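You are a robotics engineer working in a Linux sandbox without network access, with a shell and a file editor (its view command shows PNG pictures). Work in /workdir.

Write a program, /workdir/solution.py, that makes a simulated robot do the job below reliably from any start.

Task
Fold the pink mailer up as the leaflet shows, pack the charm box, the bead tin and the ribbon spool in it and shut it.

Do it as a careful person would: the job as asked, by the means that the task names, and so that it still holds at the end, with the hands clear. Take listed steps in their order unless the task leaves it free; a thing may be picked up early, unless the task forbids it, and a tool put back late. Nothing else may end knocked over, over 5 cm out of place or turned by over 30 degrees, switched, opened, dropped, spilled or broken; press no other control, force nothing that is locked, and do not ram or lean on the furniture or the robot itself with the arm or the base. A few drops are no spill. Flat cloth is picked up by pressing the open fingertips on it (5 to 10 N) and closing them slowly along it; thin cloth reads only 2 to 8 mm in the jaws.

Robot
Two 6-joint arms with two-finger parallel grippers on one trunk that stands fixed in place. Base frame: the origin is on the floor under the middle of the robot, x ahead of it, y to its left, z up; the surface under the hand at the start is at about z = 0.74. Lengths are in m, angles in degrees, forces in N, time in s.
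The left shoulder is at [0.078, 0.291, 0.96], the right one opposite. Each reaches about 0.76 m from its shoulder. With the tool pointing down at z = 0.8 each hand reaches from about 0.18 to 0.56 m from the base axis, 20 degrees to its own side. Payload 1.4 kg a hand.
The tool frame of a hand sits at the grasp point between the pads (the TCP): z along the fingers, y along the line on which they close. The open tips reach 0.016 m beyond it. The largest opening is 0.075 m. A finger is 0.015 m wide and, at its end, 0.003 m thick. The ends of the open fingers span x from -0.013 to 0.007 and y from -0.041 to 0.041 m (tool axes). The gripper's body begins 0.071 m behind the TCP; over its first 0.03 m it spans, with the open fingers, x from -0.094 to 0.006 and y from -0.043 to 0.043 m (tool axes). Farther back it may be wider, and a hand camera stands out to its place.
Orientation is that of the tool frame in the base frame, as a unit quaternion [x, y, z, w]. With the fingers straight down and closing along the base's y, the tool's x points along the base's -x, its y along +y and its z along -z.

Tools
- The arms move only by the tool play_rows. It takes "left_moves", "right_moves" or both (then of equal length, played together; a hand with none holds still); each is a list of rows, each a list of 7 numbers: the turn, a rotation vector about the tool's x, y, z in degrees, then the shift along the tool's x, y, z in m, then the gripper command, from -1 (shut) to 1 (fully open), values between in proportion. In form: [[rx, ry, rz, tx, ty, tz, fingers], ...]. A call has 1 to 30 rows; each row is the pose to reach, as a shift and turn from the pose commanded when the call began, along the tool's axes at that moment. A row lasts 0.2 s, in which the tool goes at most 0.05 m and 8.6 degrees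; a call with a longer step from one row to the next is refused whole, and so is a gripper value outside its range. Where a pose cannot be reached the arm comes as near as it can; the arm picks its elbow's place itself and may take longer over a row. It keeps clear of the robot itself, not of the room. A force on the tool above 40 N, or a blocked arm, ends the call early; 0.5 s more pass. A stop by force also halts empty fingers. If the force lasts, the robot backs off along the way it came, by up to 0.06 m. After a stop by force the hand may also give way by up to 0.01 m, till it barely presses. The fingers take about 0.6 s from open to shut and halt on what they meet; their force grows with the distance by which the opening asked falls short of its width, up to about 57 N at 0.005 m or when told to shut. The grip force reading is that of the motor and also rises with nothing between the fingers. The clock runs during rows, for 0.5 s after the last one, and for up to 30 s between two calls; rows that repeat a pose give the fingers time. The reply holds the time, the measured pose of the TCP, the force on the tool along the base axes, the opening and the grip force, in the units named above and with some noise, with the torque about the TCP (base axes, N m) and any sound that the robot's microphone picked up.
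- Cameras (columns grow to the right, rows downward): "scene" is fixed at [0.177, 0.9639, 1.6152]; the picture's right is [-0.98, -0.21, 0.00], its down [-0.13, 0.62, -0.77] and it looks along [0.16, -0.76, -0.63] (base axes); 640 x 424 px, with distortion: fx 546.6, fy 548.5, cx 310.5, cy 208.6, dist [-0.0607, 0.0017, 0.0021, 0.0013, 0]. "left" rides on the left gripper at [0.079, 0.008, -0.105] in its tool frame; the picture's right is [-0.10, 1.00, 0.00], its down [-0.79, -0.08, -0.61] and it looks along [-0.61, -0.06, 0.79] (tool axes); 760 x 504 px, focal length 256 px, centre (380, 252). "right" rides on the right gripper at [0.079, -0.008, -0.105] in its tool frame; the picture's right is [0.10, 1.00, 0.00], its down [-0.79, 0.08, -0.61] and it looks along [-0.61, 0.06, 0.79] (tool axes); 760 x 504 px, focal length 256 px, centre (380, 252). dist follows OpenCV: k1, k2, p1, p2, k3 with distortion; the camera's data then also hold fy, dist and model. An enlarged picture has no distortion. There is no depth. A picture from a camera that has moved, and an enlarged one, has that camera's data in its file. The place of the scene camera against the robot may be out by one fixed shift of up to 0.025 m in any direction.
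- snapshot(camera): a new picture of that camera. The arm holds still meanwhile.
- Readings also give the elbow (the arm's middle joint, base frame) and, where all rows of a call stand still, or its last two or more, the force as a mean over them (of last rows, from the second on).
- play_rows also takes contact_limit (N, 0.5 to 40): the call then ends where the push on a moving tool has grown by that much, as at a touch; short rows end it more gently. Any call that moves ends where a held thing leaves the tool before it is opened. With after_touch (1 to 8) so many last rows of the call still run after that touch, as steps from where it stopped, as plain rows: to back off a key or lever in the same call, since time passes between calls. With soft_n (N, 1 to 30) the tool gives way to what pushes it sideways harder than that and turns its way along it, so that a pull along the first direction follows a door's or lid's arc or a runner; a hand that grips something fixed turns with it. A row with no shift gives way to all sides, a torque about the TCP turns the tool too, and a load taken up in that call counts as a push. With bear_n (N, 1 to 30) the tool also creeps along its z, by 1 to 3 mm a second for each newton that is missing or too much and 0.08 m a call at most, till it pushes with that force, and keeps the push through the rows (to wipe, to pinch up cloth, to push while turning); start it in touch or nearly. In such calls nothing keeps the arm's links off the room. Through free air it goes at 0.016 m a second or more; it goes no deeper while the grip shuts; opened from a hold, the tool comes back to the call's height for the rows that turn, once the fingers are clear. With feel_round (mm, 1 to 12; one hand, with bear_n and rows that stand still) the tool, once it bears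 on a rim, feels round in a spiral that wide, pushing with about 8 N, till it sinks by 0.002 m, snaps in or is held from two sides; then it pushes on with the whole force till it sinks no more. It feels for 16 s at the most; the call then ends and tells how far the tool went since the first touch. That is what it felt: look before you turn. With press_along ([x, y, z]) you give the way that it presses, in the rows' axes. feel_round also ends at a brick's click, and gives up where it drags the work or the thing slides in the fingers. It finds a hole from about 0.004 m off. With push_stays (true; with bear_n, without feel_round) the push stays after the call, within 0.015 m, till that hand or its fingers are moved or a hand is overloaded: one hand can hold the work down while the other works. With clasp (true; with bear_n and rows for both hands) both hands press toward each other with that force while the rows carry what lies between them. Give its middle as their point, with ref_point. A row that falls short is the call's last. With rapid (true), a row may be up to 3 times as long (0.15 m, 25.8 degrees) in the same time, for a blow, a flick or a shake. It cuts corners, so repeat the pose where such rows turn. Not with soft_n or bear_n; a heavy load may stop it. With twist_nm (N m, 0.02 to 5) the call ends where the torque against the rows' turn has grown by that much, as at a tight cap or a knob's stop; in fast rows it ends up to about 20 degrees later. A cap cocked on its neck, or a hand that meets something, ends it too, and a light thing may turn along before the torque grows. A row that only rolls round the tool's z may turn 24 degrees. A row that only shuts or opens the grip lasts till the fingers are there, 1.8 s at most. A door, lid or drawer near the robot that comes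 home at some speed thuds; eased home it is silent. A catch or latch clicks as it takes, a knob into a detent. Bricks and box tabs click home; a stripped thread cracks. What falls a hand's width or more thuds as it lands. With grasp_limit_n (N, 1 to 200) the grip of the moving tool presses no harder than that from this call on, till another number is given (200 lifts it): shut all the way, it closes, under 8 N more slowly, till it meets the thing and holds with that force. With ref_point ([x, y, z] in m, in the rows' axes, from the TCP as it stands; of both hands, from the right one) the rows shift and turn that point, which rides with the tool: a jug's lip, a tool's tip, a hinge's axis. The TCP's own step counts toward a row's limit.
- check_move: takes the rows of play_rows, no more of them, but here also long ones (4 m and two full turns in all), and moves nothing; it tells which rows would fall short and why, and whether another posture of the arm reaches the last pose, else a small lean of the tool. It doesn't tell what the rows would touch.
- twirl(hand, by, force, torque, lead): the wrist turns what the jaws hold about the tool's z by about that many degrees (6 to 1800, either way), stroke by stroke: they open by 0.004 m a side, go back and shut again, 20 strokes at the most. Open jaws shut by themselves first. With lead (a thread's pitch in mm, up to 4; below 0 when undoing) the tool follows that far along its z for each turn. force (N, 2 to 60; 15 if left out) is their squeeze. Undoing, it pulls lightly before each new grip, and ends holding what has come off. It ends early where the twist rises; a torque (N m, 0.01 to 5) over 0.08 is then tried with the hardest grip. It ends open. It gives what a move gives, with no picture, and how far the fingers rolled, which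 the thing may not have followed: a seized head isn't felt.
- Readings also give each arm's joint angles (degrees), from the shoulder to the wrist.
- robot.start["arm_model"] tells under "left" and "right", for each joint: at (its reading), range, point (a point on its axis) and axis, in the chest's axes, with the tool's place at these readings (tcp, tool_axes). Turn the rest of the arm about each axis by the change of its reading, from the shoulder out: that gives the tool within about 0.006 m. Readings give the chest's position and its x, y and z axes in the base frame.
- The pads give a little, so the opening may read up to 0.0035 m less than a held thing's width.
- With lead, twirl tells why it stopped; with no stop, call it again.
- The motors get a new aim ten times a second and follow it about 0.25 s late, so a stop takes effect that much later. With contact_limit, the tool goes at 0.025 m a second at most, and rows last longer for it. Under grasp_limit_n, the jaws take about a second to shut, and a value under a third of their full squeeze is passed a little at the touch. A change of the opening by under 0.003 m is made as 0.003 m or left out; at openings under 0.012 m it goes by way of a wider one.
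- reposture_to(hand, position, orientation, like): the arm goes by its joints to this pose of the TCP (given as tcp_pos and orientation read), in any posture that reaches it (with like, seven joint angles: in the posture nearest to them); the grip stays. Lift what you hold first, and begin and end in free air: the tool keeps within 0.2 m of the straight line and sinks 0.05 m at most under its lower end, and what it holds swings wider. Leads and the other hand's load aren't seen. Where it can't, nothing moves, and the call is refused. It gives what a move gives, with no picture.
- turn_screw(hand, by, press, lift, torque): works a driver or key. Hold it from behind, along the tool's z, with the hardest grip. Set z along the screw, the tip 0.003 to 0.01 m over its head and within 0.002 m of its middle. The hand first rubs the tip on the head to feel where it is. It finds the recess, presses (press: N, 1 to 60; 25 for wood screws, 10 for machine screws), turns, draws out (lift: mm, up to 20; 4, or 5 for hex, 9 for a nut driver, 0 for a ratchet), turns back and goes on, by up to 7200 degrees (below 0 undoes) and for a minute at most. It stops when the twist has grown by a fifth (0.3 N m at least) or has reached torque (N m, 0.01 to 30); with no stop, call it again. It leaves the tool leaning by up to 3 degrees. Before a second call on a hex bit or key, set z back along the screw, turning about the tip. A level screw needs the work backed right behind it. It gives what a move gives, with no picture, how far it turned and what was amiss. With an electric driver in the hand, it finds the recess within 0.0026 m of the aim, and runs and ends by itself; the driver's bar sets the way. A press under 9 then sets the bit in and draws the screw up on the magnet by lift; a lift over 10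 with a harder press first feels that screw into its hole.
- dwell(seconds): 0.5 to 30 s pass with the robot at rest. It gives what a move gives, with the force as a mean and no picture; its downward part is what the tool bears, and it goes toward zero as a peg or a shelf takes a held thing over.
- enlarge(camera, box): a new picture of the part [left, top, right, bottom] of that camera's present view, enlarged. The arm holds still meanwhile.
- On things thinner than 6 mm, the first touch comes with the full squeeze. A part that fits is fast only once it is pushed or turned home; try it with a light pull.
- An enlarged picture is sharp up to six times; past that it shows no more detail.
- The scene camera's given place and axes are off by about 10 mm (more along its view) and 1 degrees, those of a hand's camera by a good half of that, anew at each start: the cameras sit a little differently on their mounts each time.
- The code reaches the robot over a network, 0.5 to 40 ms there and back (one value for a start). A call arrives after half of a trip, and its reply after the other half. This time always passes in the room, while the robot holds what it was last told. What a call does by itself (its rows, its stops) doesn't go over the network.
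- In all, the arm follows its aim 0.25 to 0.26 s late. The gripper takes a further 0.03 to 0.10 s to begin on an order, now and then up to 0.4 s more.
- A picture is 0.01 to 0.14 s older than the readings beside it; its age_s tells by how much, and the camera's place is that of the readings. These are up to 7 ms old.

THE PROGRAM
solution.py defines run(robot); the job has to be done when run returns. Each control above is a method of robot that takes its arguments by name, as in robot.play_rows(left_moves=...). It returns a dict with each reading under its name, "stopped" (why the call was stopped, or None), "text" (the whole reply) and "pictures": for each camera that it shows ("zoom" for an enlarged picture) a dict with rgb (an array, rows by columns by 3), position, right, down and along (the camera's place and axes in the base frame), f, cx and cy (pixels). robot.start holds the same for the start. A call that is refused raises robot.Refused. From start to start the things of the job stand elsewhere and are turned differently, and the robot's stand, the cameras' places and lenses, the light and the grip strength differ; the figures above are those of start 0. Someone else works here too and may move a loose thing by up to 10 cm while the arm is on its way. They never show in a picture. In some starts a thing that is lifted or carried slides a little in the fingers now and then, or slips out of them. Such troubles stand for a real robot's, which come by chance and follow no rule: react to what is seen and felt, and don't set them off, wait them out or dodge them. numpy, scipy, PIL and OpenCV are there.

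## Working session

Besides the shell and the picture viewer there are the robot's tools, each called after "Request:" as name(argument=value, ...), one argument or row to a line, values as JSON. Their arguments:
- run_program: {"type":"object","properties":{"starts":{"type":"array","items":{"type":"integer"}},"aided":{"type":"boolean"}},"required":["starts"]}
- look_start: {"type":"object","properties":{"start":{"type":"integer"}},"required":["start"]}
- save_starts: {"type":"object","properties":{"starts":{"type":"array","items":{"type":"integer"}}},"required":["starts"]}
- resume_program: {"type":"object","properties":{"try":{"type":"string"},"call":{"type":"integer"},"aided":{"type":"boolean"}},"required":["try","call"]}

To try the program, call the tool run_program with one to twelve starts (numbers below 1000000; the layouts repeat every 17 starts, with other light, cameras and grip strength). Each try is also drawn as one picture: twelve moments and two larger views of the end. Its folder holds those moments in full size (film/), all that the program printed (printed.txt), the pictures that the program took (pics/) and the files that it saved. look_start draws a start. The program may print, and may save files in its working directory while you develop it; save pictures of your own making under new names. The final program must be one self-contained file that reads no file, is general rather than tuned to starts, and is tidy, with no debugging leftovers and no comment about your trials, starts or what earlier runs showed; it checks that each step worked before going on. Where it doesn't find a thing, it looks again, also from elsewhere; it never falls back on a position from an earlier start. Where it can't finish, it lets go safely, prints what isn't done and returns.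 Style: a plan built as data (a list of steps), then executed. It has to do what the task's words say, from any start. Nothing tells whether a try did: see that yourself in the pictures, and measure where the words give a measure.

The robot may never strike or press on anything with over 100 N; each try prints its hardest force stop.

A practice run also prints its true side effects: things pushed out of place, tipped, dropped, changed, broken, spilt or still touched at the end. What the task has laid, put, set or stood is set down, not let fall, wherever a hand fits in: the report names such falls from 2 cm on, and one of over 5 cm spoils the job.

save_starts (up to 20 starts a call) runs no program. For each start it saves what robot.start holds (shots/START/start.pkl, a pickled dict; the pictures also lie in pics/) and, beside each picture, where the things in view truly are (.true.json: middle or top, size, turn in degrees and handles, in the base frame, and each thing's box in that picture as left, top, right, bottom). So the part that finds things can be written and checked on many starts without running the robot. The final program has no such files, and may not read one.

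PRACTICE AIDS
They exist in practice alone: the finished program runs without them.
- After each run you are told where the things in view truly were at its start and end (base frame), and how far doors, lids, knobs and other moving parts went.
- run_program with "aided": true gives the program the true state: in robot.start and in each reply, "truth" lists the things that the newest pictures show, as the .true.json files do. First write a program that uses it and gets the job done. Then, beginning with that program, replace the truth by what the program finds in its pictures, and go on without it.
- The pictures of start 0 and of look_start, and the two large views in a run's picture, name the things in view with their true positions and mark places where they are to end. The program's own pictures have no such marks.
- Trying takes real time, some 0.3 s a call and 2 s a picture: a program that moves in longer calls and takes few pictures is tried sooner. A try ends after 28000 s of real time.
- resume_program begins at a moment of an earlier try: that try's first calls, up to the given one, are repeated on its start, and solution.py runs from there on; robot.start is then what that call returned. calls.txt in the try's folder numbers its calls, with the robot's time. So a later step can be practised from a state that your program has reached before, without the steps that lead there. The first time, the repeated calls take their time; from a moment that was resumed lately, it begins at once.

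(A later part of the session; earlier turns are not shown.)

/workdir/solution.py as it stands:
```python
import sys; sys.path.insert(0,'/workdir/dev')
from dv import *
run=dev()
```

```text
truly, at the end (base frame, m): pink mailer middle [0.469, -0.084, 0.742], turned -100.0 degrees; bead tin middle [0.472, -0.079, 0.752], turned 158.0 degrees; ribbon spool middle [0.463, -0.128, 0.751], turned -180.0 degrees; pink mailer right wall top middle [0.453, -0.172, 0.805], turned to 81.7 degrees (shut 90.0, open 0.0); pink mailer left wall top middle [0.485, 0.005, 0.804], turned to 94.9 degrees (shut 90.0, open 0.0); pink mailer right lid wing middle [0.454, -0.165, 0.782], turned to 88.9 degrees (shut 90.0, open 0.0); pink mailer left lid wing middle [0.483, -0.002, 0.782], turned to 88.1 degrees (shut 90.0, open 0.0); pink mailer right outer wall middle [0.453, -0.176, 0.773], turned to 89.6 degrees (shut 90.0, open 0.0); pink mailer right inner wall middle [0.454, -0.169, 0.774], turned to 97.6 degrees (shut 90.0, open 0.0); pink mailer left outer wall middle [0.485, 0.009, 0.773], turned to 89.6 degrees (shut 90.0, open 0.0); pink mailer left inner wall middle [0.484, 0.002, 0.773], turned to 85.4 degrees (shut 90.0, open 0.0); pink mailer lid middle [0.469, -0.084, 0.806], turned to 87.5 degrees (shut 90.0, open 0.0); pink mailer tuck flap middle [0.413, -0.074, 0.779], turned to 92.0 degrees (shut 90.0, open 0.0); pink mailer front wall middle [0.41, -0.073, 0.773], turned to 89.2 degrees (shut 90.0, open 0.0); pink mailer back wall middle [0.526, -0.094, 0.773], turned to 91.2 degrees (shut 90.0, open 0.0); order tray middle [0.445, 0.246, 0.744], turned -94.0 degrees
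truly, parts that move: pink mailer left front ear turns from 90 (shut) to 0 (open) degrees: -0 at the start, -23.2 to 171.3 on the way, 89.5 at the end; pink mailer front wall turns from 90 (shut) to 0 (open) degrees: 0 at the start, -0.6 to 146.4 on the way, 89.2 at the end; pink mailer left outer wall turns from 90 (shut) to 0 (open) degrees: -0 at the start, -0 to 90.7 on the way, 89.6 at the end; pink mailer left wall top turns from 90 (shut) to 0 (open) degrees: 0 at the start, 0 to 99 on the way, 94.9 at the end; pink mailer left inner wall turns from 90 (shut) to 0 (open) degrees: 0 at the start, 0 to 100.4 on the way, 85.4 at the end; pink mailer left back ear turns from 90 (shut) to 0 (open) degrees: 0 at the start, -23.5 to 172 on the way, 89.5 at the end; pink mailer right front ear turns from 90 (shut) to 0 (open) degrees: -0 at the start, -23.2 to 172 on the way, 89.5 at the end; pink mailer back wall turns from 90 (shut) to 0 (open) degrees: -0 at the start, -0 to 146.3 on the way, 91.2 at the end
The mailer is folded, packed and shut.

start 61: the program ran to its end; ended at 878 s after 944 calls; force stops 0; side effects: none; picture: runs/099_start61/film.png
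truly, at the start (base frame, m): pink mailer middle [0.352, -0.097, 0.741], turned -107.0 degrees; charm box middle [0.452, 0.19, 0.752], turned 87.0 degrees; pink mailer inside top [0.356, -0.098, 0.743], turned -107.0 degrees; bead tin middle [0.363, 0.201, 0.752], turned 73.0 degrees; ribbon spool middle [0.274, 0.213, 0.752], turned 98.0 degrees; order tray middle [0.363, 0.201, 0.744], turned 83.0 degrees; pink mailer front wall middle [0.266, -0.071, 0.741], turned to 0.0 degrees (shut 90.0, open 0.0); pink mailer left inner wall middle [0.408, 0.089, 0.741], turned to 0.0 degrees (shut 90.0, open 0.0); pink mailer left wall top middle [0.398, 0.056, 0.741], turned to 0.0 degrees (shut 90.0, open 0.0); pink mailer left front ear middle [0.3, 0.04, 0.741], turned to -0.0 degrees (shut 90.0, open 0.0); pink mailer right front ear middle [0.234, -0.183, 0.741], turned to -0.0 degrees (shut 90.0, open 0.0); pink mailer left outer wall middle [0.388, 0.023, 0.741], turned to -0.0 degrees (shut 90.0, open 0.0); pink mailer right outer wall middle [0.317, -0.216, 0.741], turned to -0.0 degrees (shut 90.0, open 0.0); pink mailer back wall middle [0.439, -0.123, 0.741], turned to -0.0 degrees (shut 90.0, open 0.0); pink mailer right wall top middle [0.307, -0.25, 0.741], turned to 0.0 degrees (shut 90.0, open 0.0); pink mailer left back ear middle [0.471, -0.011, 0.741], turned to 0.0 degrees (shut 90.0, open 0.0)
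truly, at the end (base frame, m): pink mailer middle [0.482, -0.086, 0.741], turned -100.0 degrees; pink mailer right wall top middle [0.466, -0.175, 0.805], turned to 81.3 degrees (shut 90.0, open 0.0); pink mailer left wall top middle [0.497, 0.002, 0.804], turned to 94.3 degrees (shut 90.0, open 0.0); pink mailer left lid wing middle [0.496, -0.005, 0.779], turned to 89.0 degrees (shut 90.0, open 0.0); pink mailer right lid wing middle [0.468, -0.168, 0.779], turned to 89.0 degrees (shut 90.0, open 0.0); pink mailer right outer wall middle [0.466, -0.179, 0.773], turned to 89.6 degrees (shut 90.0, open 0.0); pink mailer left outer wall middle [0.498, 0.006, 0.773], turned to 89.6 degrees (shut 90.0, open 0.0); pink mailer right inner wall middle [0.467, -0.172, 0.775], turned to 98.0 degrees (shut 90.0, open 0.0); pink mailer left inner wall middle [0.497, -0.001, 0.773], turned to 85.1 degrees (shut 90.0, open 0.0); pink mailer lid middle [0.482, -0.087, 0.802], turned to 91.1 degrees (shut 90.0, open 0.0); pink mailer front wall middle [0.423, -0.076, 0.773], turned to 89.2 degrees (shut 90.0, open 0.0); pink mailer tuck flap middle [0.426, -0.077, 0.772], turned to 88.5 degrees (shut 90.0, open 0.0); pink mailer back wall middle [0.539, -0.097, 0.773], turned to 91.2 degrees (shut 90.0, open 0.0); order tray middle [0.363, 0.201, 0.744], turned 83.0 degrees; letter v block middle [0.575, -0.535, 0.756], turned -89.0 degrees; mailer leaflet middle [0.82, -0.039, 0.873], turned -86.0 degrees
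truly, parts that move: pink mailer front wall turns from 90 (shut) to 0 (open) degrees: 0 at the start, -0.3 to 146.7 on the way, 89.2 at the end; pink mailer left inner wall turns from 90 (shut) to 0 (open) degrees: 0 at the start, 0 to 99.5 on the way, 85.1 at the end; pink mailer left wall top turns from 90 (shut) to 0 (open) degrees: 0 at the start, -0.1 to 98.6 on the way, 94.3 at the end; pink mailer left front ear turns from 90 (shut) to 0 (open) degrees: -0 at the start, -24.1 to 171.2 on the way, 89.5 at the end; pink mailer right front ear turns from 90 (shut) to 0 (open) degrees: -0 at the start, -24.1 to 172 on the way, 89.5 at the end; pink mailer left outer wall turns from 90 (shut) to 0 (open) degrees: -0 at the start, -0 to 90.7 on the way, 89.6 at the end; pink mailer right outer wall turns from 90 (shut) to 0 (open) degrees: -0 at the start, -0 to 90.7 on the way, 89.6 at the end; pink mailer back wall turns from 90 (shut) to 0 (open) degrees: -0 at the start, -0 to 144.2 on the way, 91.2 at the end
The mailer is folded, packed and shut.

start 64: the program ran to its end; ended at 846 s after 908 calls; force stops 0; side effects: none; picture: runs/099_start64/film.png
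truly, at the start (base frame, m): pink mailer middle [0.325, -0.124, 0.741], turned -105.0 degrees; charm box middle [0.247, 0.194, 0.752], turned -85.0 degrees; pink mailer inside top [0.329, -0.125, 0.743], turned -105.0 degrees; bead tin middle [0.337, 0.195, 0.752], turned -99.0 degrees; ribbon spool middle [0.427, 0.196, 0.752], turned -74.0 degrees; order tray middle [0.337, 0.195, 0.744], turned -89.0 degrees; pink mailer left inner wall middle [0.377, 0.064, 0.741], turned to 0.0 degrees (shut 90.0, open 0.0); pink mailer left wall top middle [0.367, 0.031, 0.741], turned to 0.0 degrees (shut 90.0, open 0.0); pink mailer front wall middle [0.238, -0.1, 0.741], turned to 0.0 degrees (shut 90.0, open 0.0); pink mailer back wall middle [0.413, -0.148, 0.741], turned to -0.0 degrees (shut 90.0, open 0.0); pink mailer left outer wall middle [0.358, -0.003, 0.741], turned to -0.0 degrees (shut 90.0, open 0.0); pink mailer left front ear middle [0.27, 0.012, 0.741], turned to -0.0 degrees (shut 90.0, open 0.0); pink mailer right outer wall middle [0.292, -0.244, 0.741], turned to -0.0 degrees (shut 90.0, open 0.0); pink mailer right front ear middle [0.209, -0.212, 0.741], turned to -0.0 degrees (shut 90.0, open 0.0); pink mailer left back ear middle [0.442, -0.035, 0.741], turned to 0.0 degrees (shut 90.0, open 0.0); pink mailer right back ear middle [0.381, -0.259, 0.741], turned to 0.0 degrees (shut 90.0, open 0.0)
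truly, at the end (base frame, m): pink mailer middle [0.482, -0.092, 0.741], turned -101.0 degrees; pink mailer right wall top middle [0.466, -0.18, 0.805], turned to 81.5 degrees (shut 90.0, open 0.0); pink mailer left wall top middle [0.499, -0.003, 0.804], turned to 93.8 degrees (shut 90.0, open 0.0); pink mailer right lid wing middle [0.468, -0.173, 0.779], turned to 89.0 degrees (shut 90.0, open 0.0); pink mailer left lid wing middle [0.498, -0.011, 0.779], turned to 89.0 degrees (shut 90.0, open 0.0); pink mailer right outer wall middle [0.465, -0.184, 0.773], turned to 89.6 degrees (shut 90.0, open 0.0); pink mailer right inner wall middle [0.466, -0.177, 0.775], turned to 97.8 degrees (shut 90.0, open 0.0); pink mailer left outer wall middle [0.499, 0.0, 0.773], turned to 89.6 degrees (shut 90.0, open 0.0); pink mailer left inner wall middle [0.498, -0.007, 0.773], turned to 85.6 degrees (shut 90.0, open 0.0); pink mailer lid middle [0.482, -0.092, 0.802], turned to 91.1 degrees (shut 90.0, open 0.0); pink mailer front wall middle [0.424, -0.081, 0.773], turned to 89.2 degrees (shut 90.0, open 0.0); pink mailer tuck flap middle [0.427, -0.081, 0.772], turned to 88.5 degrees (shut 90.0, open 0.0); pink mailer back wall middle [0.539, -0.103, 0.773], turned to 91.2 degrees (shut 90.0, open 0.0); order tray middle [0.337, 0.195, 0.744], turned -89.0 degrees; mailer leaflet middle [0.795, 0.047, 0.873], turned -97.0 degrees
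truly, parts that move: pink mailer left inner wall turns from 90 (shut) to 0 (open) degrees: 0 at the start, 0 to 106 on the way, 85.6 at the end; pink mailer left wall top turns from 90 (shut) to 0 (open) degrees: 0 at the start, -0.1 to 99.1 on the way, 93.8 at the end; pink mailer front wall turns from 90 (shut) to 0 (open) degrees: 0 at the start, -0.2 to 146.7 on the way, 89.2 at the end; pink mailer back wall turns from 90 (shut) to 0 (open) degrees: -0 at the start, -0 to 145.7 on the way, 91.2 at the end; pink mailer left outer wall turns from 90 (shut) to 0 (open) degrees: -0 at the start, -0 to 90.7 on the way, 89.6 at the end; pink mailer left front ear turns from 90 (shut) to 0 (open) degrees: -0 at the start, -24.2 to 172 on the way, 89.5 at the end; pink mailer right outer wall turns from 90 (shut) to 0 (open) degrees: -0 at the start, -0 to 90.7 on the way, 89.6 at the end; pink mailer right front ear turns from 90 (shut) to 0 (open) degrees: -0 at the start, -24.2 to 172 on the way, 89.5 at the end
The mailer is folded, packed and shut.

start 52: the program ran to its end; ended at 881 s after 957 calls; force stops 0; side effects: none; picture: runs/099_start52/film.png
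truly, at the start (base frame, m): pink mailer middle [0.409, -0.252, 0.741], turned -63.0 degrees; charm box middle [0.377, 0.102, 0.752], turned -81.0 degrees; pink mailer inside top [0.412, -0.25, 0.743], turned -63.0 degrees; bead tin middle [0.466, 0.11, 0.752], turned -95.0 degrees; ribbon spool middle [0.556, 0.118, 0.752], turned -70.0 degrees; pink mailer front wall middle [0.328, -0.293, 0.741], turned to 0.0 degrees (shut 90.0, open 0.0); pink mailer left front ear middle [0.276, -0.189, 0.741], turned to -0.0 degrees (shut 90.0, open 0.0); pink mailer left outer wall middle [0.352, -0.14, 0.741], turned to -0.0 degrees (shut 90.0, open 0.0); pink mailer left wall top middle [0.336, -0.109, 0.741], turned to 0.0 degrees (shut 90.0, open 0.0); pink mailer left inner wall middle [0.321, -0.079, 0.741], turned to 0.0 degrees (shut 90.0, open 0.0); pink mailer left back ear middle [0.436, -0.108, 0.741], turned to 0.0 degrees (shut 90.0, open 0.0); pink mailer back wall middle [0.489, -0.211, 0.741], turned to -0.0 degrees (shut 90.0, open 0.0); pink mailer right front ear middle [0.382, -0.396, 0.741], turned to -0.0 degrees (shut 90.0, open 0.0); pink mailer right outer wall middle [0.465, -0.363, 0.741], turned to -0.0 degrees (shut 90.0, open 0.0); pink mailer right wall top middle [0.481, -0.395, 0.741], turned to 0.0 degrees (shut 90.0, open 0.0); pink mailer right back ear middle [0.541, -0.315, 0.741], turned to 0.0 degrees (shut 90.0, open 0.0)
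truly, at the end (base frame, m): pink mailer middle [0.476, -0.087, 0.742], turned -102.0 degrees; pink mailer left wall top middle [0.495, 0.001, 0.804], turned to 94.9 degrees (shut 90.0, open 0.0); pink mailer right wall top middle [0.458, -0.175, 0.805], turned to 81.0 degrees (shut 90.0, open 0.0); pink mailer left lid wing middle [0.494, -0.006, 0.779], turned to 88.0 degrees (shut 90.0, open 0.0); pink mailer left outer wall middle [0.495, 0.005, 0.773], turned to 89.6 degrees (shut 90.0, open 0.0); pink mailer left inner wall middle [0.494, -0.002, 0.773], turned to 85.4 degrees (shut 90.0, open 0.0); pink mailer right lid wing middle [0.46, -0.168, 0.779], turned to 89.0 degrees (shut 90.0, open 0.0); pink mailer right outer wall middle [0.457, -0.178, 0.773], turned to 89.6 degrees (shut 90.0, open 0.0); pink mailer right inner wall middle [0.459, -0.171, 0.775], turned to 98.2 degrees (shut 90.0, open 0.0); pink mailer lid middle [0.476, -0.087, 0.802], turned to 91.1 degrees (shut 90.0, open 0.0); order tray middle [0.466, 0.11, 0.744], turned -85.0 degrees; pink mailer front wall middle [0.418, -0.075, 0.773], turned to 89.2 degrees (shut 90.0, open 0.0); pink mailer tuck flap middle [0.421, -0.075, 0.772], turned to 88.5 degrees (shut 90.0, open 0.0); pink mailer back wall middle [0.533, -0.099, 0.773], turned to 91.2 degrees (shut 90.0, open 0.0)
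truly, parts that move: pink mailer front wall turns from 90 (shut) to 0 (open) degrees: 0 at the start, -0.3 to 146.3 on the way, 89.2 at the end; pink mailer left front ear turns from 90 (shut) to 0 (open) degrees: -0 at the start, -23 to 171.2 on the way, 89.5 at the end; pink mailer left outer wall turns from 90 (shut) to 0 (open) degrees: -0 at the start, -0 to 90.7 on the way, 89.6 at the end; pink mailer left wall top turns from 90 (shut) to 0 (open) degrees: 0 at the start, 0 to 99 on the way, 94.9 at the end; pink mailer left inner wall turns from 90 (shut) to 0 (open) degrees: 0 at the start, 0 to 109.5 on the way, 85.4 at the end; pink mailer left back ear turns from 90 (shut) to 0 (open) degrees: 0 at the start, -19.3 to 172 on the way, 89.6 at the end; pink mailer back wall turns from 90 (shut) to 0 (open) degrees: -0 at the start, -0 to 144.7 on the way, 91.2 at the end; pink mailer right front ear turns from 90 (shut) to 0 (open) degrees: -0 at the start, -23 to 172 on the way, 89.5 at the end
The mailer is folded, packed and shut.

start 55: the program ran to its end; ended at 887 s after 942 calls; force stops 0; side effects: none; picture: runs/099_start55/film.png
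truly, at the start (base frame, m): pink mailer middle [0.441, -0.286, 0.741], turned -119.0 degrees; charm box middle [0.458, 0.046, 0.752], turned -83.0 degrees; pink mailer inside top [0.444, -0.288, 0.743], turned -119.0 degrees; bead tin middle [0.548, 0.051, 0.752], turned -97.0 degrees; ribbon spool middle [0.638, 0.056, 0.752], turned -72.0 degrees; pink mailer front wall middle [0.362, -0.242, 0.741], turned to 0.0 degrees (shut 90.0, open 0.0); pink mailer right front ear middle [0.307, -0.345, 0.741], turned to -0.0 degrees (shut 90.0, open 0.0); pink mailer left front ear middle [0.419, -0.141, 0.741], turned to -0.0 degrees (shut 90.0, open 0.0); pink mailer right outer wall middle [0.381, -0.395, 0.741], turned to -0.0 degrees (shut 90.0, open 0.0); pink mailer right wall top middle [0.364, -0.426, 0.741], turned to 0.0 degrees (shut 90.0, open 0.0); pink mailer right inner wall middle [0.348, -0.456, 0.741], turned to 0.0 degrees (shut 90.0, open 0.0); pink mailer left outer wall middle [0.501, -0.176, 0.741], turned to -0.0 degrees (shut 90.0, open 0.0); pink mailer back wall middle [0.52, -0.329, 0.741], turned to -0.0 degrees (shut 90.0, open 0.0); pink mailer left wall top middle [0.518, -0.146, 0.741], turned to 0.0 degrees (shut 90.0, open 0.0); pink mailer right back ear middle [0.463, -0.431, 0.741], turned to 0.0 degrees (shut 90.0, open 0.0); pink mailer left inner wall middle [0.534, -0.116, 0.741], turned to 0.0 degrees (shut 90.0, open 0.0)
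truly, at the end (base frame, m): pink mailer middle [0.475, -0.127, 0.741], turned -101.0 degrees; pink mailer right wall top middle [0.457, -0.216, 0.805], turned to 81.3 degrees (shut 90.0, open 0.0); pink mailer left wall top middle [0.493, -0.039, 0.804], turned to 93.9 degrees (shut 90.0, open 0.0); pink mailer right lid wing middle [0.46, -0.208, 0.779], turned to 89.0 degrees (shut 90.0, open 0.0); pink mailer right outer wall middle [0.457, -0.219, 0.773], turned to 89.6 degrees (shut 90.0, open 0.0); pink mailer left lid wing middle [0.492, -0.047, 0.779], turned to 89.0 degrees (shut 90.0, open 0.0); pink mailer right inner wall middle [0.458, -0.212, 0.775], turned to 98.0 degrees (shut 90.0, open 0.0); pink mailer left outer wall middle [0.494, -0.036, 0.773], turned to 89.6 degrees (shut 90.0, open 0.0); pink mailer left inner wall middle [0.492, -0.043, 0.773], turned to 85.5 degrees (shut 90.0, open 0.0); pink mailer lid middle [0.476, -0.127, 0.802], turned to 91.1 degrees (shut 90.0, open 0.0); order tray middle [0.548, 0.051, 0.744], turned -87.0 degrees; pink mailer front wall middle [0.417, -0.116, 0.773], turned to 89.2 degrees (shut 90.0, open 0.0); pink mailer tuck flap middle [0.42, -0.116, 0.772], turned to 88.5 degrees (shut 90.0, open 0.0); pink mailer back wall middle [0.533, -0.139, 0.773], turned to 91.2 degrees (shut 90.0, open 0.0)
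truly, parts that move: pink mailer front wall turns from 90 (shut) to 0 (open) degrees: 0 at the start, -0.9 to 146 on the way, 89.2 at the end; pink mailer right front ear turns from 90 (shut) to 0 (open) degrees: -0 at the start, -22.3 to 172 on the way, 89.5 at the end; pink mailer left front ear turns from 90 (shut) to 0 (open) degrees: -0 at the start, -22.3 to 172 on the way, 89.5 at the end; pink mailer right outer wall turns from 90 (shut) to 0 (open) degrees: -0 at the start, -0.1 to 90.8 on the way, 89.6 at the end; pink mailer right wall top turns from 90 (shut) to 0 (open) degrees: 0 at the start, -0.1 to 98.6 on the way, 81.3 at the end; pink mailer right inner wall turns from 90 (shut) to 0 (open) degrees: 0 at the start, 0 to 109.4 on the way, 98 at the end; pink mailer left outer wall turns from 90 (shut) to 0 (open) degrees: -0 at the start, -0 to 90.7 on the way, 89.6 at the end; pink mailer back wall turns from 90 (shut) to 0 (open) degrees: -0 at the start, -0 to 143.7 on the way, 91.2 at the end
The mailer is folded, packed and shut.

start 56: the program ran to its end; ended at 913 s after 969 calls; force stops 0; side effects: none; picture: runs/099_start56/film.png
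truly, at the start (base frame, m): pink mailer middle [0.421, -0.225, 0.741], turned -114.0 degrees; charm box middle [0.601, 0.13, 0.752], turned 104.0 degrees; pink mailer inside top [0.425, -0.227, 0.743], turned -114.0 degrees; bead tin middle [0.512, 0.115, 0.752], turned 90.0 degrees; ribbon spool middle [0.423, 0.099, 0.752], turned 115.0 degrees; pink mailer front wall middle [0.338, -0.189, 0.741], turned to 0.0 degrees (shut 90.0, open 0.0); pink mailer right front ear middle [0.293, -0.296, 0.741], turned to -0.0 degrees (shut 90.0, open 0.0); pink mailer right outer wall middle [0.371, -0.34, 0.741], turned to -0.0 degrees (shut 90.0, open 0.0); pink mailer left front ear middle [0.386, -0.083, 0.741], turned to -0.0 degrees (shut 90.0, open 0.0); pink mailer right wall top middle [0.357, -0.372, 0.741], turned to 0.0 degrees (shut 90.0, open 0.0); pink mailer left outer wall middle [0.471, -0.111, 0.741], turned to -0.0 degrees (shut 90.0, open 0.0); pink mailer back wall middle [0.504, -0.262, 0.741], turned to -0.0 degrees (shut 90.0, open 0.0); pink mailer right inner wall middle [0.343, -0.403, 0.741], turned to 0.0 degrees (shut 90.0, open 0.0); pink mailer right back ear middle [0.456, -0.368, 0.741], turned to 0.0 degrees (shut 90.0, open 0.0); pink mailer left wall top middle [0.485, -0.079, 0.741], turned to 0.0 degrees (shut 90.0, open 0.0); pink mailer left back ear middle [0.549, -0.155, 0.741], turned to 0.0 degrees (shut 90.0, open 0.0)
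truly, at the end (base frame, m): pink mailer middle [0.473, -0.099, 0.741], turned -102.0 degrees; pink mailer left wall top middle [0.492, -0.011, 0.804], turned to 93.9 degrees (shut 90.0, open 0.0); pink mailer right wall top middle [0.453, -0.187, 0.805], turned to 82.0 degrees (shut 90.0, open 0.0); pink mailer left lid wing middle [0.491, -0.019, 0.779], turned to 89.0 degrees (shut 90.0, open 0.0); pink mailer left outer wall middle [0.493, -0.008, 0.773], turned to 89.6 degrees (shut 90.0, open 0.0); pink mailer left inner wall middle [0.491, -0.015, 0.773], turned to 85.4 degrees (shut 90.0, open 0.0); pink mailer right lid wing middle [0.455, -0.18, 0.779], turned to 89.0 degrees (shut 90.0, open 0.0); pink mailer right outer wall middle [0.452, -0.19, 0.773], turned to 89.6 degrees (shut 90.0, open 0.0); pink mailer right inner wall middle [0.454, -0.183, 0.774], turned to 97.3 degrees (shut 90.0, open 0.0); pink mailer lid middle [0.473, -0.099, 0.802], turned to 91.1 degrees (shut 90.0, open 0.0); order tray middle [0.512, 0.115, 0.744], turned 100.0 degrees; pink mailer front wall middle [0.414, -0.086, 0.773], turned to 89.2 degrees (shut 90.0, open 0.0); pink mailer tuck flap middle [0.417, -0.087, 0.772], turned to 88.5 degrees (shut 90.0, open 0.0); pink mailer back wall middle [0.53, -0.111, 0.773], turned to 91.2 degrees (shut 90.0, open 0.0)
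truly, parts that move: pink mailer front wall turns from 90 (shut) to 0 (open) degrees: 0 at the start, -0.4 to 146.7 on the way, 89.2 at the end; pink mailer right front ear turns from 90 (shut) to 0 (open) degrees: -0 at the start, -24.1 to 172 on the way, 89.5 at the end; pink mailer right outer wall turns from 90 (shut) to 0 (open) degrees: -0 at the start, -0 to 90.7 on the way, 89.6 at the end; pink mailer left front ear turns from 90 (shut) to 0 (open) degrees: -0 at the start, -24.1 to 172 on the way, 89.5 at the end; pink mailer right wall top turns from 90 (shut) to 0 (open) degrees: 0 at the start, 0 to 98.9 on the way, 82 at the end; pink mailer left outer wall turns from 90 (shut) to 0 (open) degrees: -0 at the start, -0 to 90.7 on the way, 89.6 at the end; pink mailer back wall turns from 90 (shut) to 0 (open) degrees: -0 at the start, -0 to 144.9 on the way, 91.2 at the end; pink mailer right inner wall turns from 90 (shut) to 0 (open) degrees: 0 at the start, 0 to 110.8 on the way, 97.3 at the end
The mailer is folded, packed and shut.

start 66: the program ran to its end; ended at 933 s after 968 calls; force stops 0; side effects: none; picture: runs/099_start66/film.png
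truly, at the start (base frame, m): pink mailer middle [0.35, -0.231, 0.741], turned -85.0 degrees; charm box middle [0.353, 0.071, 0.752], turned -70.0 degrees; pink mailer inside top [0.354, -0.231, 0.743], turned -85.0 degrees; bead tin middle [0.44, 0.096, 0.752], turned -84.0 degrees; ribbon spool middle [0.526, 0.121, 0.752], turned -59.0 degrees; pink mailer front wall middle [0.26, -0.24, 0.741], turned to 0.0 degrees (shut 90.0, open 0.0); pink mailer back wall middle [0.44, -0.223, 0.741], turned to -0.0 degrees (shut 90.0, open 0.0); pink mailer left outer wall middle [0.339, -0.107, 0.741], turned to -0.0 degrees (shut 90.0, open 0.0); pink mailer left front ear middle [0.251, -0.124, 0.741], turned to -0.0 degrees (shut 90.0, open 0.0); pink mailer right outer wall middle [0.361, -0.356, 0.741], turned to -0.0 degrees (shut 90.0, open 0.0); pink mailer right front ear middle [0.272, -0.355, 0.741], turned to -0.0 degrees (shut 90.0, open 0.0); pink mailer left back ear middle [0.428, -0.108, 0.741], turned to 0.0 degrees (shut 90.0, open 0.0); pink mailer left wall top middle [0.335, -0.072, 0.741], turned to 0.0 degrees (shut 90.0, open 0.0); pink mailer right back ear middle [0.449, -0.339, 0.741], turned to 0.0 degrees (shut 90.0, open 0.0); pink mailer right wall top middle [0.365, -0.391, 0.741], turned to 0.0 degrees (shut 90.0, open 0.0); pink mailer left inner wall middle [0.332, -0.038, 0.741], turned to 0.0 degrees (shut 90.0, open 0.0)
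truly, at the end (base frame, m): pink mailer middle [0.488, -0.082, 0.742], turned -98.0 degrees; bead tin middle [0.492, -0.077, 0.752], turned 133.0 degrees; ribbon spool middle [0.484, -0.126, 0.752], turned -142.0 degrees; pink mailer left wall top middle [0.501, 0.007, 0.804], turned to 94.9 degrees (shut 90.0, open 0.0); pink mailer right wall top middle [0.476, -0.172, 0.805], turned to 82.3 degrees (shut 90.0, open 0.0); pink mailer left lid wing middle [0.5, 0.0, 0.779], turned to 88.1 degrees (shut 90.0, open 0.0); pink mailer left outer wall middle [0.501, 0.01, 0.773], turned to 89.6 degrees (shut 90.0, open 0.0); pink mailer left inner wall middle [0.5, 0.004, 0.773], turned to 85.4 degrees (shut 90.0, open 0.0); pink mailer right lid wing middle [0.477, -0.164, 0.779], turned to 89.0 degrees (shut 90.0, open 0.0); pink mailer right outer wall middle [0.475, -0.175, 0.773], turned to 89.6 degrees (shut 90.0, open 0.0); pink mailer right inner wall middle [0.476, -0.168, 0.774], turned to 97.0 degrees (shut 90.0, open 0.0); pink mailer lid middle [0.488, -0.082, 0.802], turned to 91.1 degrees (shut 90.0, open 0.0); order tray middle [0.439, 0.091, 0.744], turned -73.0 degrees; pink mailer front wall middle [0.429, -0.074, 0.773], turned to 89.2 degrees (shut 90.0, open 0.0); pink mailer tuck flap middle [0.432, -0.074, 0.772], turned to 88.5 degrees (shut 90.0, open 0.0); pink mailer back wall middle [0.546, -0.09, 0.773], turned to 91.2 degrees (shut 90.0, open 0.0)
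truly, parts that move: pink mailer front wall turns from 90 (shut) to 0 (open) degrees: 0 at the start, -0.6 to 146.4 on the way, 89.2 at the end; pink mailer back wall turns from 90 (shut) to 0 (open) degrees: -0 at the start, -0 to 145.5 on the way, 91.2 at the end; pink mailer left outer wall turns from 90 (shut) to 0 (open) degrees: -0 at the start, -0 to 90.7 on the way, 89.6 at the end; pink mailer left front ear turns from 90 (shut) to 0 (open) degrees: -0 at the start, -23.3 to 170.6 on the way, 89.5 at the end; pink mailer right outer wall turns from 90 (shut) to 0 (open) degrees: -0 at the start, -0 to 90.7 on the way, 89.6 at the end; pink mailer right front ear turns from 90 (shut) to 0 (open) degrees: -0 at the start, -23.3 to 172 on the way, 89.5 at the end; pink mailer left back ear turns from 90 (shut) to 0 (open) degrees: 0 at the start, -21.4 to 171.2 on the way, 89.5 at the end; pink mailer left wall top turns from 90 (shut) to 0 (open) degrees: 0 at the start, 0 to 99 on the way, 94.9 at the end
The mailer is folded, packed and shut.
```

```bash
cd /workdir; ls; wc -l src/*.py; ls runs | tail -15; cat sm.sh; cat tl.sh; cat rs.sh
```

```text
ba0.py
cal0.py
cal1.py
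cal2.py
dev
dry.sh
fr.py
geo0.py
lg.sh
mont.py
old
pics
rect0.py
rs.sh
runs
shots
sm.sh
solution.py
src
start0
t_guess.py
tl.sh
   125 src/a_geom.py
   267 src/b_arm.py
    64 src/c_box.py
   113 src/c_vision.py
   126 src/d_blank.py
   197 src/e_track.py
    75 src/f_items.py
   257 src/g_bench.py
   346 src/h_fold.py
   200 src/i_pack.py
   130 src/j_shut.py
    88 src/z_plan.py
  1988 total
096_start49
097_start38
098_start49
099_start34
099_start38
099_start49
099_start52
099_start54
099_start55
099_start56
099_start57
099_start59
099_start61
099_start64
099_start66
#!/bin/bash
# summary of a log
grep -E "^==|Trouble|seen|CRASH|!|q[01]\.|misfit|find_|Could" /workdir/runs/$1/log.txt | cut -c1-${W:-200}
#!/bin/bash
# tl.sh run 'from words' n
awk -v w="$2" 'index($0,w){p=1} p' runs/$1*/log.txt | sed 's/ t0 / /; s/  */ /g' | cut -c1-${4:-150} | head -${3:-60}
#!/bin/bash
# rs.sh run 'step words' [stop_at] : writes a stub that resumes at the first try of that step
python3 - "$@" <<'P'
import sys,glob,re
r,w=sys.argv[1:3]; stop=sys.argv[3] if len(sys.argv)>3 else None
n=[int(re.search(r'call (\d+)',l).group(1)) for l in open(glob.glob(f'/workdir/runs/{r}*/log.txt')[0]) if l.startswith('== ') and w in l][0]
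print(r,n)
open('/workdir/solution.py','w').write(f"import sys; sys.path.insert(0,'/workdir/dev')\nfrom dv import *\nrun=dev(resume=({r!r},{n}),stop_at={stop!r},first=patch)\n")
P
```

```bash
cd /workdir; cat src/j_shut.py; cat src/z_plan.py
```

```text
# ---------------------------------------------------------------- shutting the box

WING_GRIPS = {"left": grip(0.038, -0.019, 65, -1), "right": grip(0.038, 0.019, -69, 1)}
TILTED = 18    # the angle of the lid at which both hands reach its wings
PROPPED = 45   # the angle at which the lid's wing lands on the finger under it
SPAN, FOLDED = 0.066, 0.041   # the jaws' opening as they bend the flap, and as they hold it bent against the lid
# Lowering the lid with its flap between the jaws: its angle and their opening.
LOWERING = [(49, FOLDED), (54, FOLDED), (60, FOLDED), (66, FOLDED), (71, 0.044), (76, 0.05), (81, 0.056), (86, 0.062), (91, 0.062)]


class Shutting(Bench):

    def wings_are_in(self):
        return self.angle("lid") > 45 or (self.angle("lid") > 15 and min(map(self.angle, WINGS)) > 70)

    def bring_lid(self):
        """The left hand tilts the lid forward by a wing, as the right one takes the box to where it is shut.
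        Dragged by its lid alone, the box would chatter and shake the items toward the front wall."""
        def at(lid):
            return self.place("left lid wing", {"lid": lid}) @ WING_GRIPS["left"]

        self.hold_front("right", grip(0.044, 0.026, -50, -1), 90)
        self.carry("wings")
        self.see()
        self.pinch("left", "left lid wing", WING_GRIPS["left"], 0.04, 0.03)
        self.work("left", [at(0), at(10), at(TILTED)], -Z, step=0.02)
        self.angles["lid"] = TILTED
        self.carry("shut")
        self.go("left", at(TILTED), -3 * Z)
        self.let_go("right", 0.05, 0.03)
        self.go("right", self.off(self.arms["right"].aim, (-0.02, -0.06, 0.01)))
        self.see()

    def fold_wings(self):
        """Take a wing in each hand, fold both and tilt the lid until they are caught between the side walls."""
        def at(lid, wing):
            changes = {"lid": lid, **dict.fromkeys(WINGS, wing)}
            return {side: self.place(side + " lid wing", changes) @ WING_GRIPS[side] for side in SIDES}

        def both(stages, force):
            self.move({side: [stage[side] for stage in stages] for side in SIDES}, dict.fromkeys(SIDES, -force * Z), step=0.02, linger=1)

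        if self.angle("lid") < TILTED - 5 or not self.is_at("shut"):
            self.bring_lid()
        for side in SIDES:
            if not self.busy[side]:
                self.pinch(side, side + " lid wing", WING_GRIPS[side], 0.04, 0.03)
        bent = max(map(self.angle, WINGS))
        both([at(lid, max(wing, bent)) for lid, wing in ((TILTED, 0), (12, 30), (8, 60), (8, 93))], 1.5)
        both([at(15, 93), at(25, 92), at(35, 91), at(45, 90), at(54, 90)], 2.5)
        self.call("dwell", seconds=8)
        self.move({side: arm.aim for side, arm in self.arms.items()})
        self.move({side: arm.aim for side, arm in self.arms.items()}, opening=0.02, linger=2)
        way_out = [(10, 0, 0, 0), (25, 0.01, 0.07, 0.015), (40, 0.02, 0.11, 0.06)]
        self.move({side: [self.off(back(arm.aim, 0.03) @ pose(rot(Y, pitch)), (x, SIGN[side] * y, z)) for pitch, x, y, z in way_out]
                   for side, arm in self.arms.items()})
        self.busy = dict.fromkeys(SIDES, False)

    def prop_lid(self, angle):
        """Lay the left hand's fingers on the side wall, where they hold the box and stop the lid at this angle."""
        def at(behind, *point):
            z = (sin(38) * cos(22), -cos(38) * cos(22), -sin(22))
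            return self.hand((-0.02 - 0.0014 * (angle - PROPPED) - behind, *point), z, (-cos(38), -sin(38), 0), (-0.007, 0, TIP[2]))

        self.approach("left", at(0.03, 0.15, 0.1), 0)
        self.go("left", [at(0.02, 0.13, 0.085), at(0.008, 0.1, 0.078), at(0.006, 0.068, 0.073)], step=0.02)
        self.go("left", at(0, 0.068, 0.068), -3 * Z, step=0.01)
        self.press("left", at(0, 0.068, 0.066), 18)

    def over_lid(self, point, pitch, at=TIP):
        """The right hand's pose with its jaws along the box's x. It works near the left wall, by which the box is held."""
        return self.hand(np.add(point, 0.03 * Y), (cos(pitch), 0.2, -sin(pitch)), -Y, at)

    def on_flap(self, lid, flap, place, pitch, opening=SPAN):
        """The pose with the nearer fingertip on the flap's outer face, and the direction that bends the flap."""
        P = self.panel("tuck flap", {"lid": lid, "tuck flap": flap})
        return self.over_lid(app(P, (place, 0, -CARD / 2)), pitch, (0, opening / 2, TIP[2])), P[:3, 2]

    def on_both(self, lid, opening):
        """The pose with one fingertip on the lid and the other on the bent flap, but never below the front wall's top."""
        far = app(self.panel("lid", {"lid": lid}), (0.071, 0, -CARD / 2))
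        tilt = min(lid - 28, np.degrees(np.arcsin(np.clip((far[2] - 0.068) / opening, 0, 1))))
        return self.over_lid(far, 90 - tilt, (0, -opening / 2, TIP[2])), -Z

    def bend_flap(self, propped):
        """Push the lid on to its prop by the foot of the flap, then bend the flap down and close the jaws over both."""
        lid, bent = self.angle("lid"), self.angle("tuck flap")
        first = self.on_flap(lid - 12, bent, 0.028, 63)[0]
        self.approach("right", [self.off(first, (-0.03, -0.15, 0.04)), self.off(first, 0.035 * Z)], SPAN)
        self.work("right", [self.on_flap(lid - 10, bent, 0.026, 68)[0], self.on_flap(lid - 3, bent, 0.024, 73)[0]], step=0.02)
        self.insist("right", [self.on_flap(a, bent + 5, 0.024, 77) for a in np.linspace(lid + 2, propped - 1, 3)], 1, 4.5)
        T, inward = self.on_flap(propped, bent + 6, 0.039, 78)
        self.work("right", T, inward, step=0.015)
        stages = [self.on_flap(propped, flap, 0.04, 80) for flap in (20, 35, 50, 65, 80, 92, 102) if flap > bent + 12]
        self.insist("right", stages, 3, 8)
        self.demand(abs(self.lag("right", stages[-1][1])) < 0.012, "the finger has slipped off the tuck flap")
        for flap, opening, force in ((108, 0.058, 4), (114, 0.05, 3)):
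            self.work("right", self.on_flap(propped - 1, flap, 0.04, 80, opening)[0], (force, 0, -3), opening, step=0.015)
        self.work("right", self.on_both(propped - 1, FOLDED)[0], -3 * Z, FOLDED, step=0.015, linger=2)

    def tuck(self):
        """Bend the tuck flap down over the propped lid, keep it bent between the jaws, and lower it into the box."""
        propped = max(PROPPED, self.angle("lid") + 11)
        self.prop_lid(propped)
        self.see()
        self.bend_flap(propped)
        prop = self.arms["left"].pose
        self.leave("left", [prop, self.off(prop, (-0.012, 0.03, 0.012)), self.off(prop, (-0.03, 0.09, 0.04))], step=0.015)
        for lid, opening in LOWERING:
            if lid > propped:
                self.arms["right"].opening = opening
                self.insist("right", [self.on_both(lid, opening)], 2, 9 if lid < 85 else 12)
        T = self.on_both(*LOWERING[-1])[0]
        self.work("right", T, -11 * Z, linger=3)
        self.leave("right", [T, shifted(T, 0.055 * Z)])

    def flap_is_in(self):
        return self.angle("lid") > 72 and self.angle("lid") + self.angle("tuck flap") > 155

    def press_lid(self):
        def at(lid):
            return self.hand(app(self.panel("lid", {"lid": lid}), (0.095, 0, -CARD / 2)), (0.35, 0, -1), -X)

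        now = self.angle("lid")
        self.approach("right", shifted(at(now), 0.035 * Z), 0)
        self.insist("right", [(at(lid), -Z) for lid in (now, 74, 82, 88, 91, 92) if lid >= now], 2, 12)
        self.work("right", at(92), -12 * Z, linger=2)
        self.leave("right", [at(90), shifted(at(90), 0.06 * Z)])


# ---------------------------------------------------------------- the job

class Job(Folding, Packing, Shutting):

    def survey(self):
        """Find the blank, and calibrate both arms on it."""
        self.M, aside = None, 0.05 * (self.attempt - 1)
        self.move({side: self.arms[side].swing([shifted(PARKED[side], -SIGN[side] * aside * Y)]) for side in SIDES}, linger=1)
        mailer, score = find_blank([*map(self.look, SIDES), Picture(self.call("snapshot", camera="scene")["pictures"]["scene"])])
        self.demand(score > 0.5, "the blank is not to be seen")
        for side in ("right", "left"):
            self.travel(OTHER[side], PARKED[OTHER[side]])
            mailer = calibrate(self, side, mailer)
        self.M, self.angles = centre_between(self.arms.values(), mailer), {}
        self.edge = app(self.M, np.c_[OUTLINE, 0 * OUTLINE[:, 0]])[:, 0].min()

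    def find_tray(self):
        """Look to the left of the blank, then at what seems to be the tray, until it is seen where it was expected."""
        tray = on_table(0.42, 0.14 + 0.08 * (self.attempt // 2) * (-1) ** self.attempt, 0)
        for _ in range(3):
            self.travel("left", self.viewpoint("left", tray[:3, 3], product((0.14, 0.1, 0.2, 0.05), (0.1,), (0.38, 0.33))), linger=1)
            expected, (tray, score) = tray, find_tray([self.look("left")])
            self.demand(score > 0.4, "the tray is not to be seen")
            if score > 0.5 and apart(expected, tray)[0] < 0.03:
                self.tray = tray
                return


# A step: what it is, how it is done, the creases' angles that it should leave, how it is known to be done,
# the steps that have to hold before each try at it, and how often it is tried.
Step = namedtuple("Step", "what action outcome done needs tries", defaults=((), 4))

SLIDE = Step("slide the blank between the hands", Job.slide, {}, Job.can_pry, tries=12)
SQUARE = Step("turn the mailer square to the robot", Job.turn_round, {}, lambda job: job.is_at("right ears", 0.06, 22))
EARS = {side: Step(f"fold the {side} ears in", partial(Job.fold_ears, side=side), ears(side, 98),
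                   lambda job, side=side: side in job.rolled or all(map(job.ear_is_in, ears(side, 0))), [SQUARE])
        for side in SIDES}
UPRIGHT = Step("stand both walls upright", Job.straighten, {"front wall": 88, "back wall": 81},
               lambda job: "right" in job.rolled or (
                   job.angle("back wall") > 68 and job.angle("front wall") > 79 and job.is_at("right side", 0.02, 4)))
TO_TRAY = Step("bring the box to the tray", partial(Job.bring_box, station="pack"), {}, lambda job: job.is_at("pack"))
TO_HANDS = Step("bring the box between the hands", partial(Job.bring_box, station="wings"), {},
                lambda job: job.is_at("wings") or job.is_at("shut", 0.07, 20))
PACKED = [Step(f"pack the {name}", partial(Job.pack, name=name), {}, partial(Job.is_packed, name=name), [TO_TRAY], 7)
          for name in ITEMS]
WINGS_IN = Step("fold the lid's wings in", Job.fold_wings, {"lid": 27, **dict.fromkeys(WINGS, 86)}, Job.wings_are_in,
                [*PACKED, TO_HANDS])
TUCK = Step("tuck the flap in", Job.tuck, {"lid": 90, "tuck flap": 89}, Job.flap_is_in, [WINGS_IN])

PLAN = [
    Step("find the mailer", Job.survey, {}, lambda job: job.M is not None and job.sure),
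    Step("find the tray", Job.find_tray, {}, lambda job: job.tray is not None),
    Step("pry the front of the blank up", Job.pry, {"back wall": 16, "tipped": 16},
         lambda job: job.angle("back wall") > 8, [SLIDE], 5),
    Step("start the back crease", Job.tip_up, {"back wall": 48, "tipped": 48}, lambda job: job.angle("back wall") > 32),
    Step("fold the front wall up", Job.fold_front, {"tipped": 0, "back wall": 44, "front wall": 85},
         lambda job: job.angle("front wall") > 70),
    Step("fold the back wall up", Job.fold_back, {"back wall": 80, "lid": -21}, lambda job: job.angle("back wall") > 68),
    EARS["right"],
    EARS["left"],
    *(Step(f"roll the {side} side wall over and lock it", partial(Job.fold_side, side=side),
           {**side_wall(side), **dict.fromkeys(END_WALLS, 90)}, lambda job, side=side: side in job.latched, needs)
      for side, needs in (("right", [EARS["right"], UPRIGHT]), ("left", [EARS["left"]]))),
    *PACKED,
    WINGS_IN,
    TUCK,
    Step("press the lid home", Job.press_lid, {"lid": 91, "tuck flap": 89}, lambda job: job.angle("lid") > 86, [TUCK]),
]


def due(job, step):
    """The step itself, or the first of those that it needs which does not hold."""
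    return next((due(job, need) for need in step.needs if not need.done(job)), step)


def work_through(job, plan):
    for number, step in enumerate(plan):
        while not step.done(job):
            now = due(job, step)
            if job.tries[now.what] == now.tries:
                print(f"Could not {now.what}. Not done: {'; '.join(step.what for step in plan[number:])}.")
                return
            job.perform(now)
    print("The mailer is folded, packed and shut.")


def run(robot):
    work_through(Job(robot), PLAN)
```

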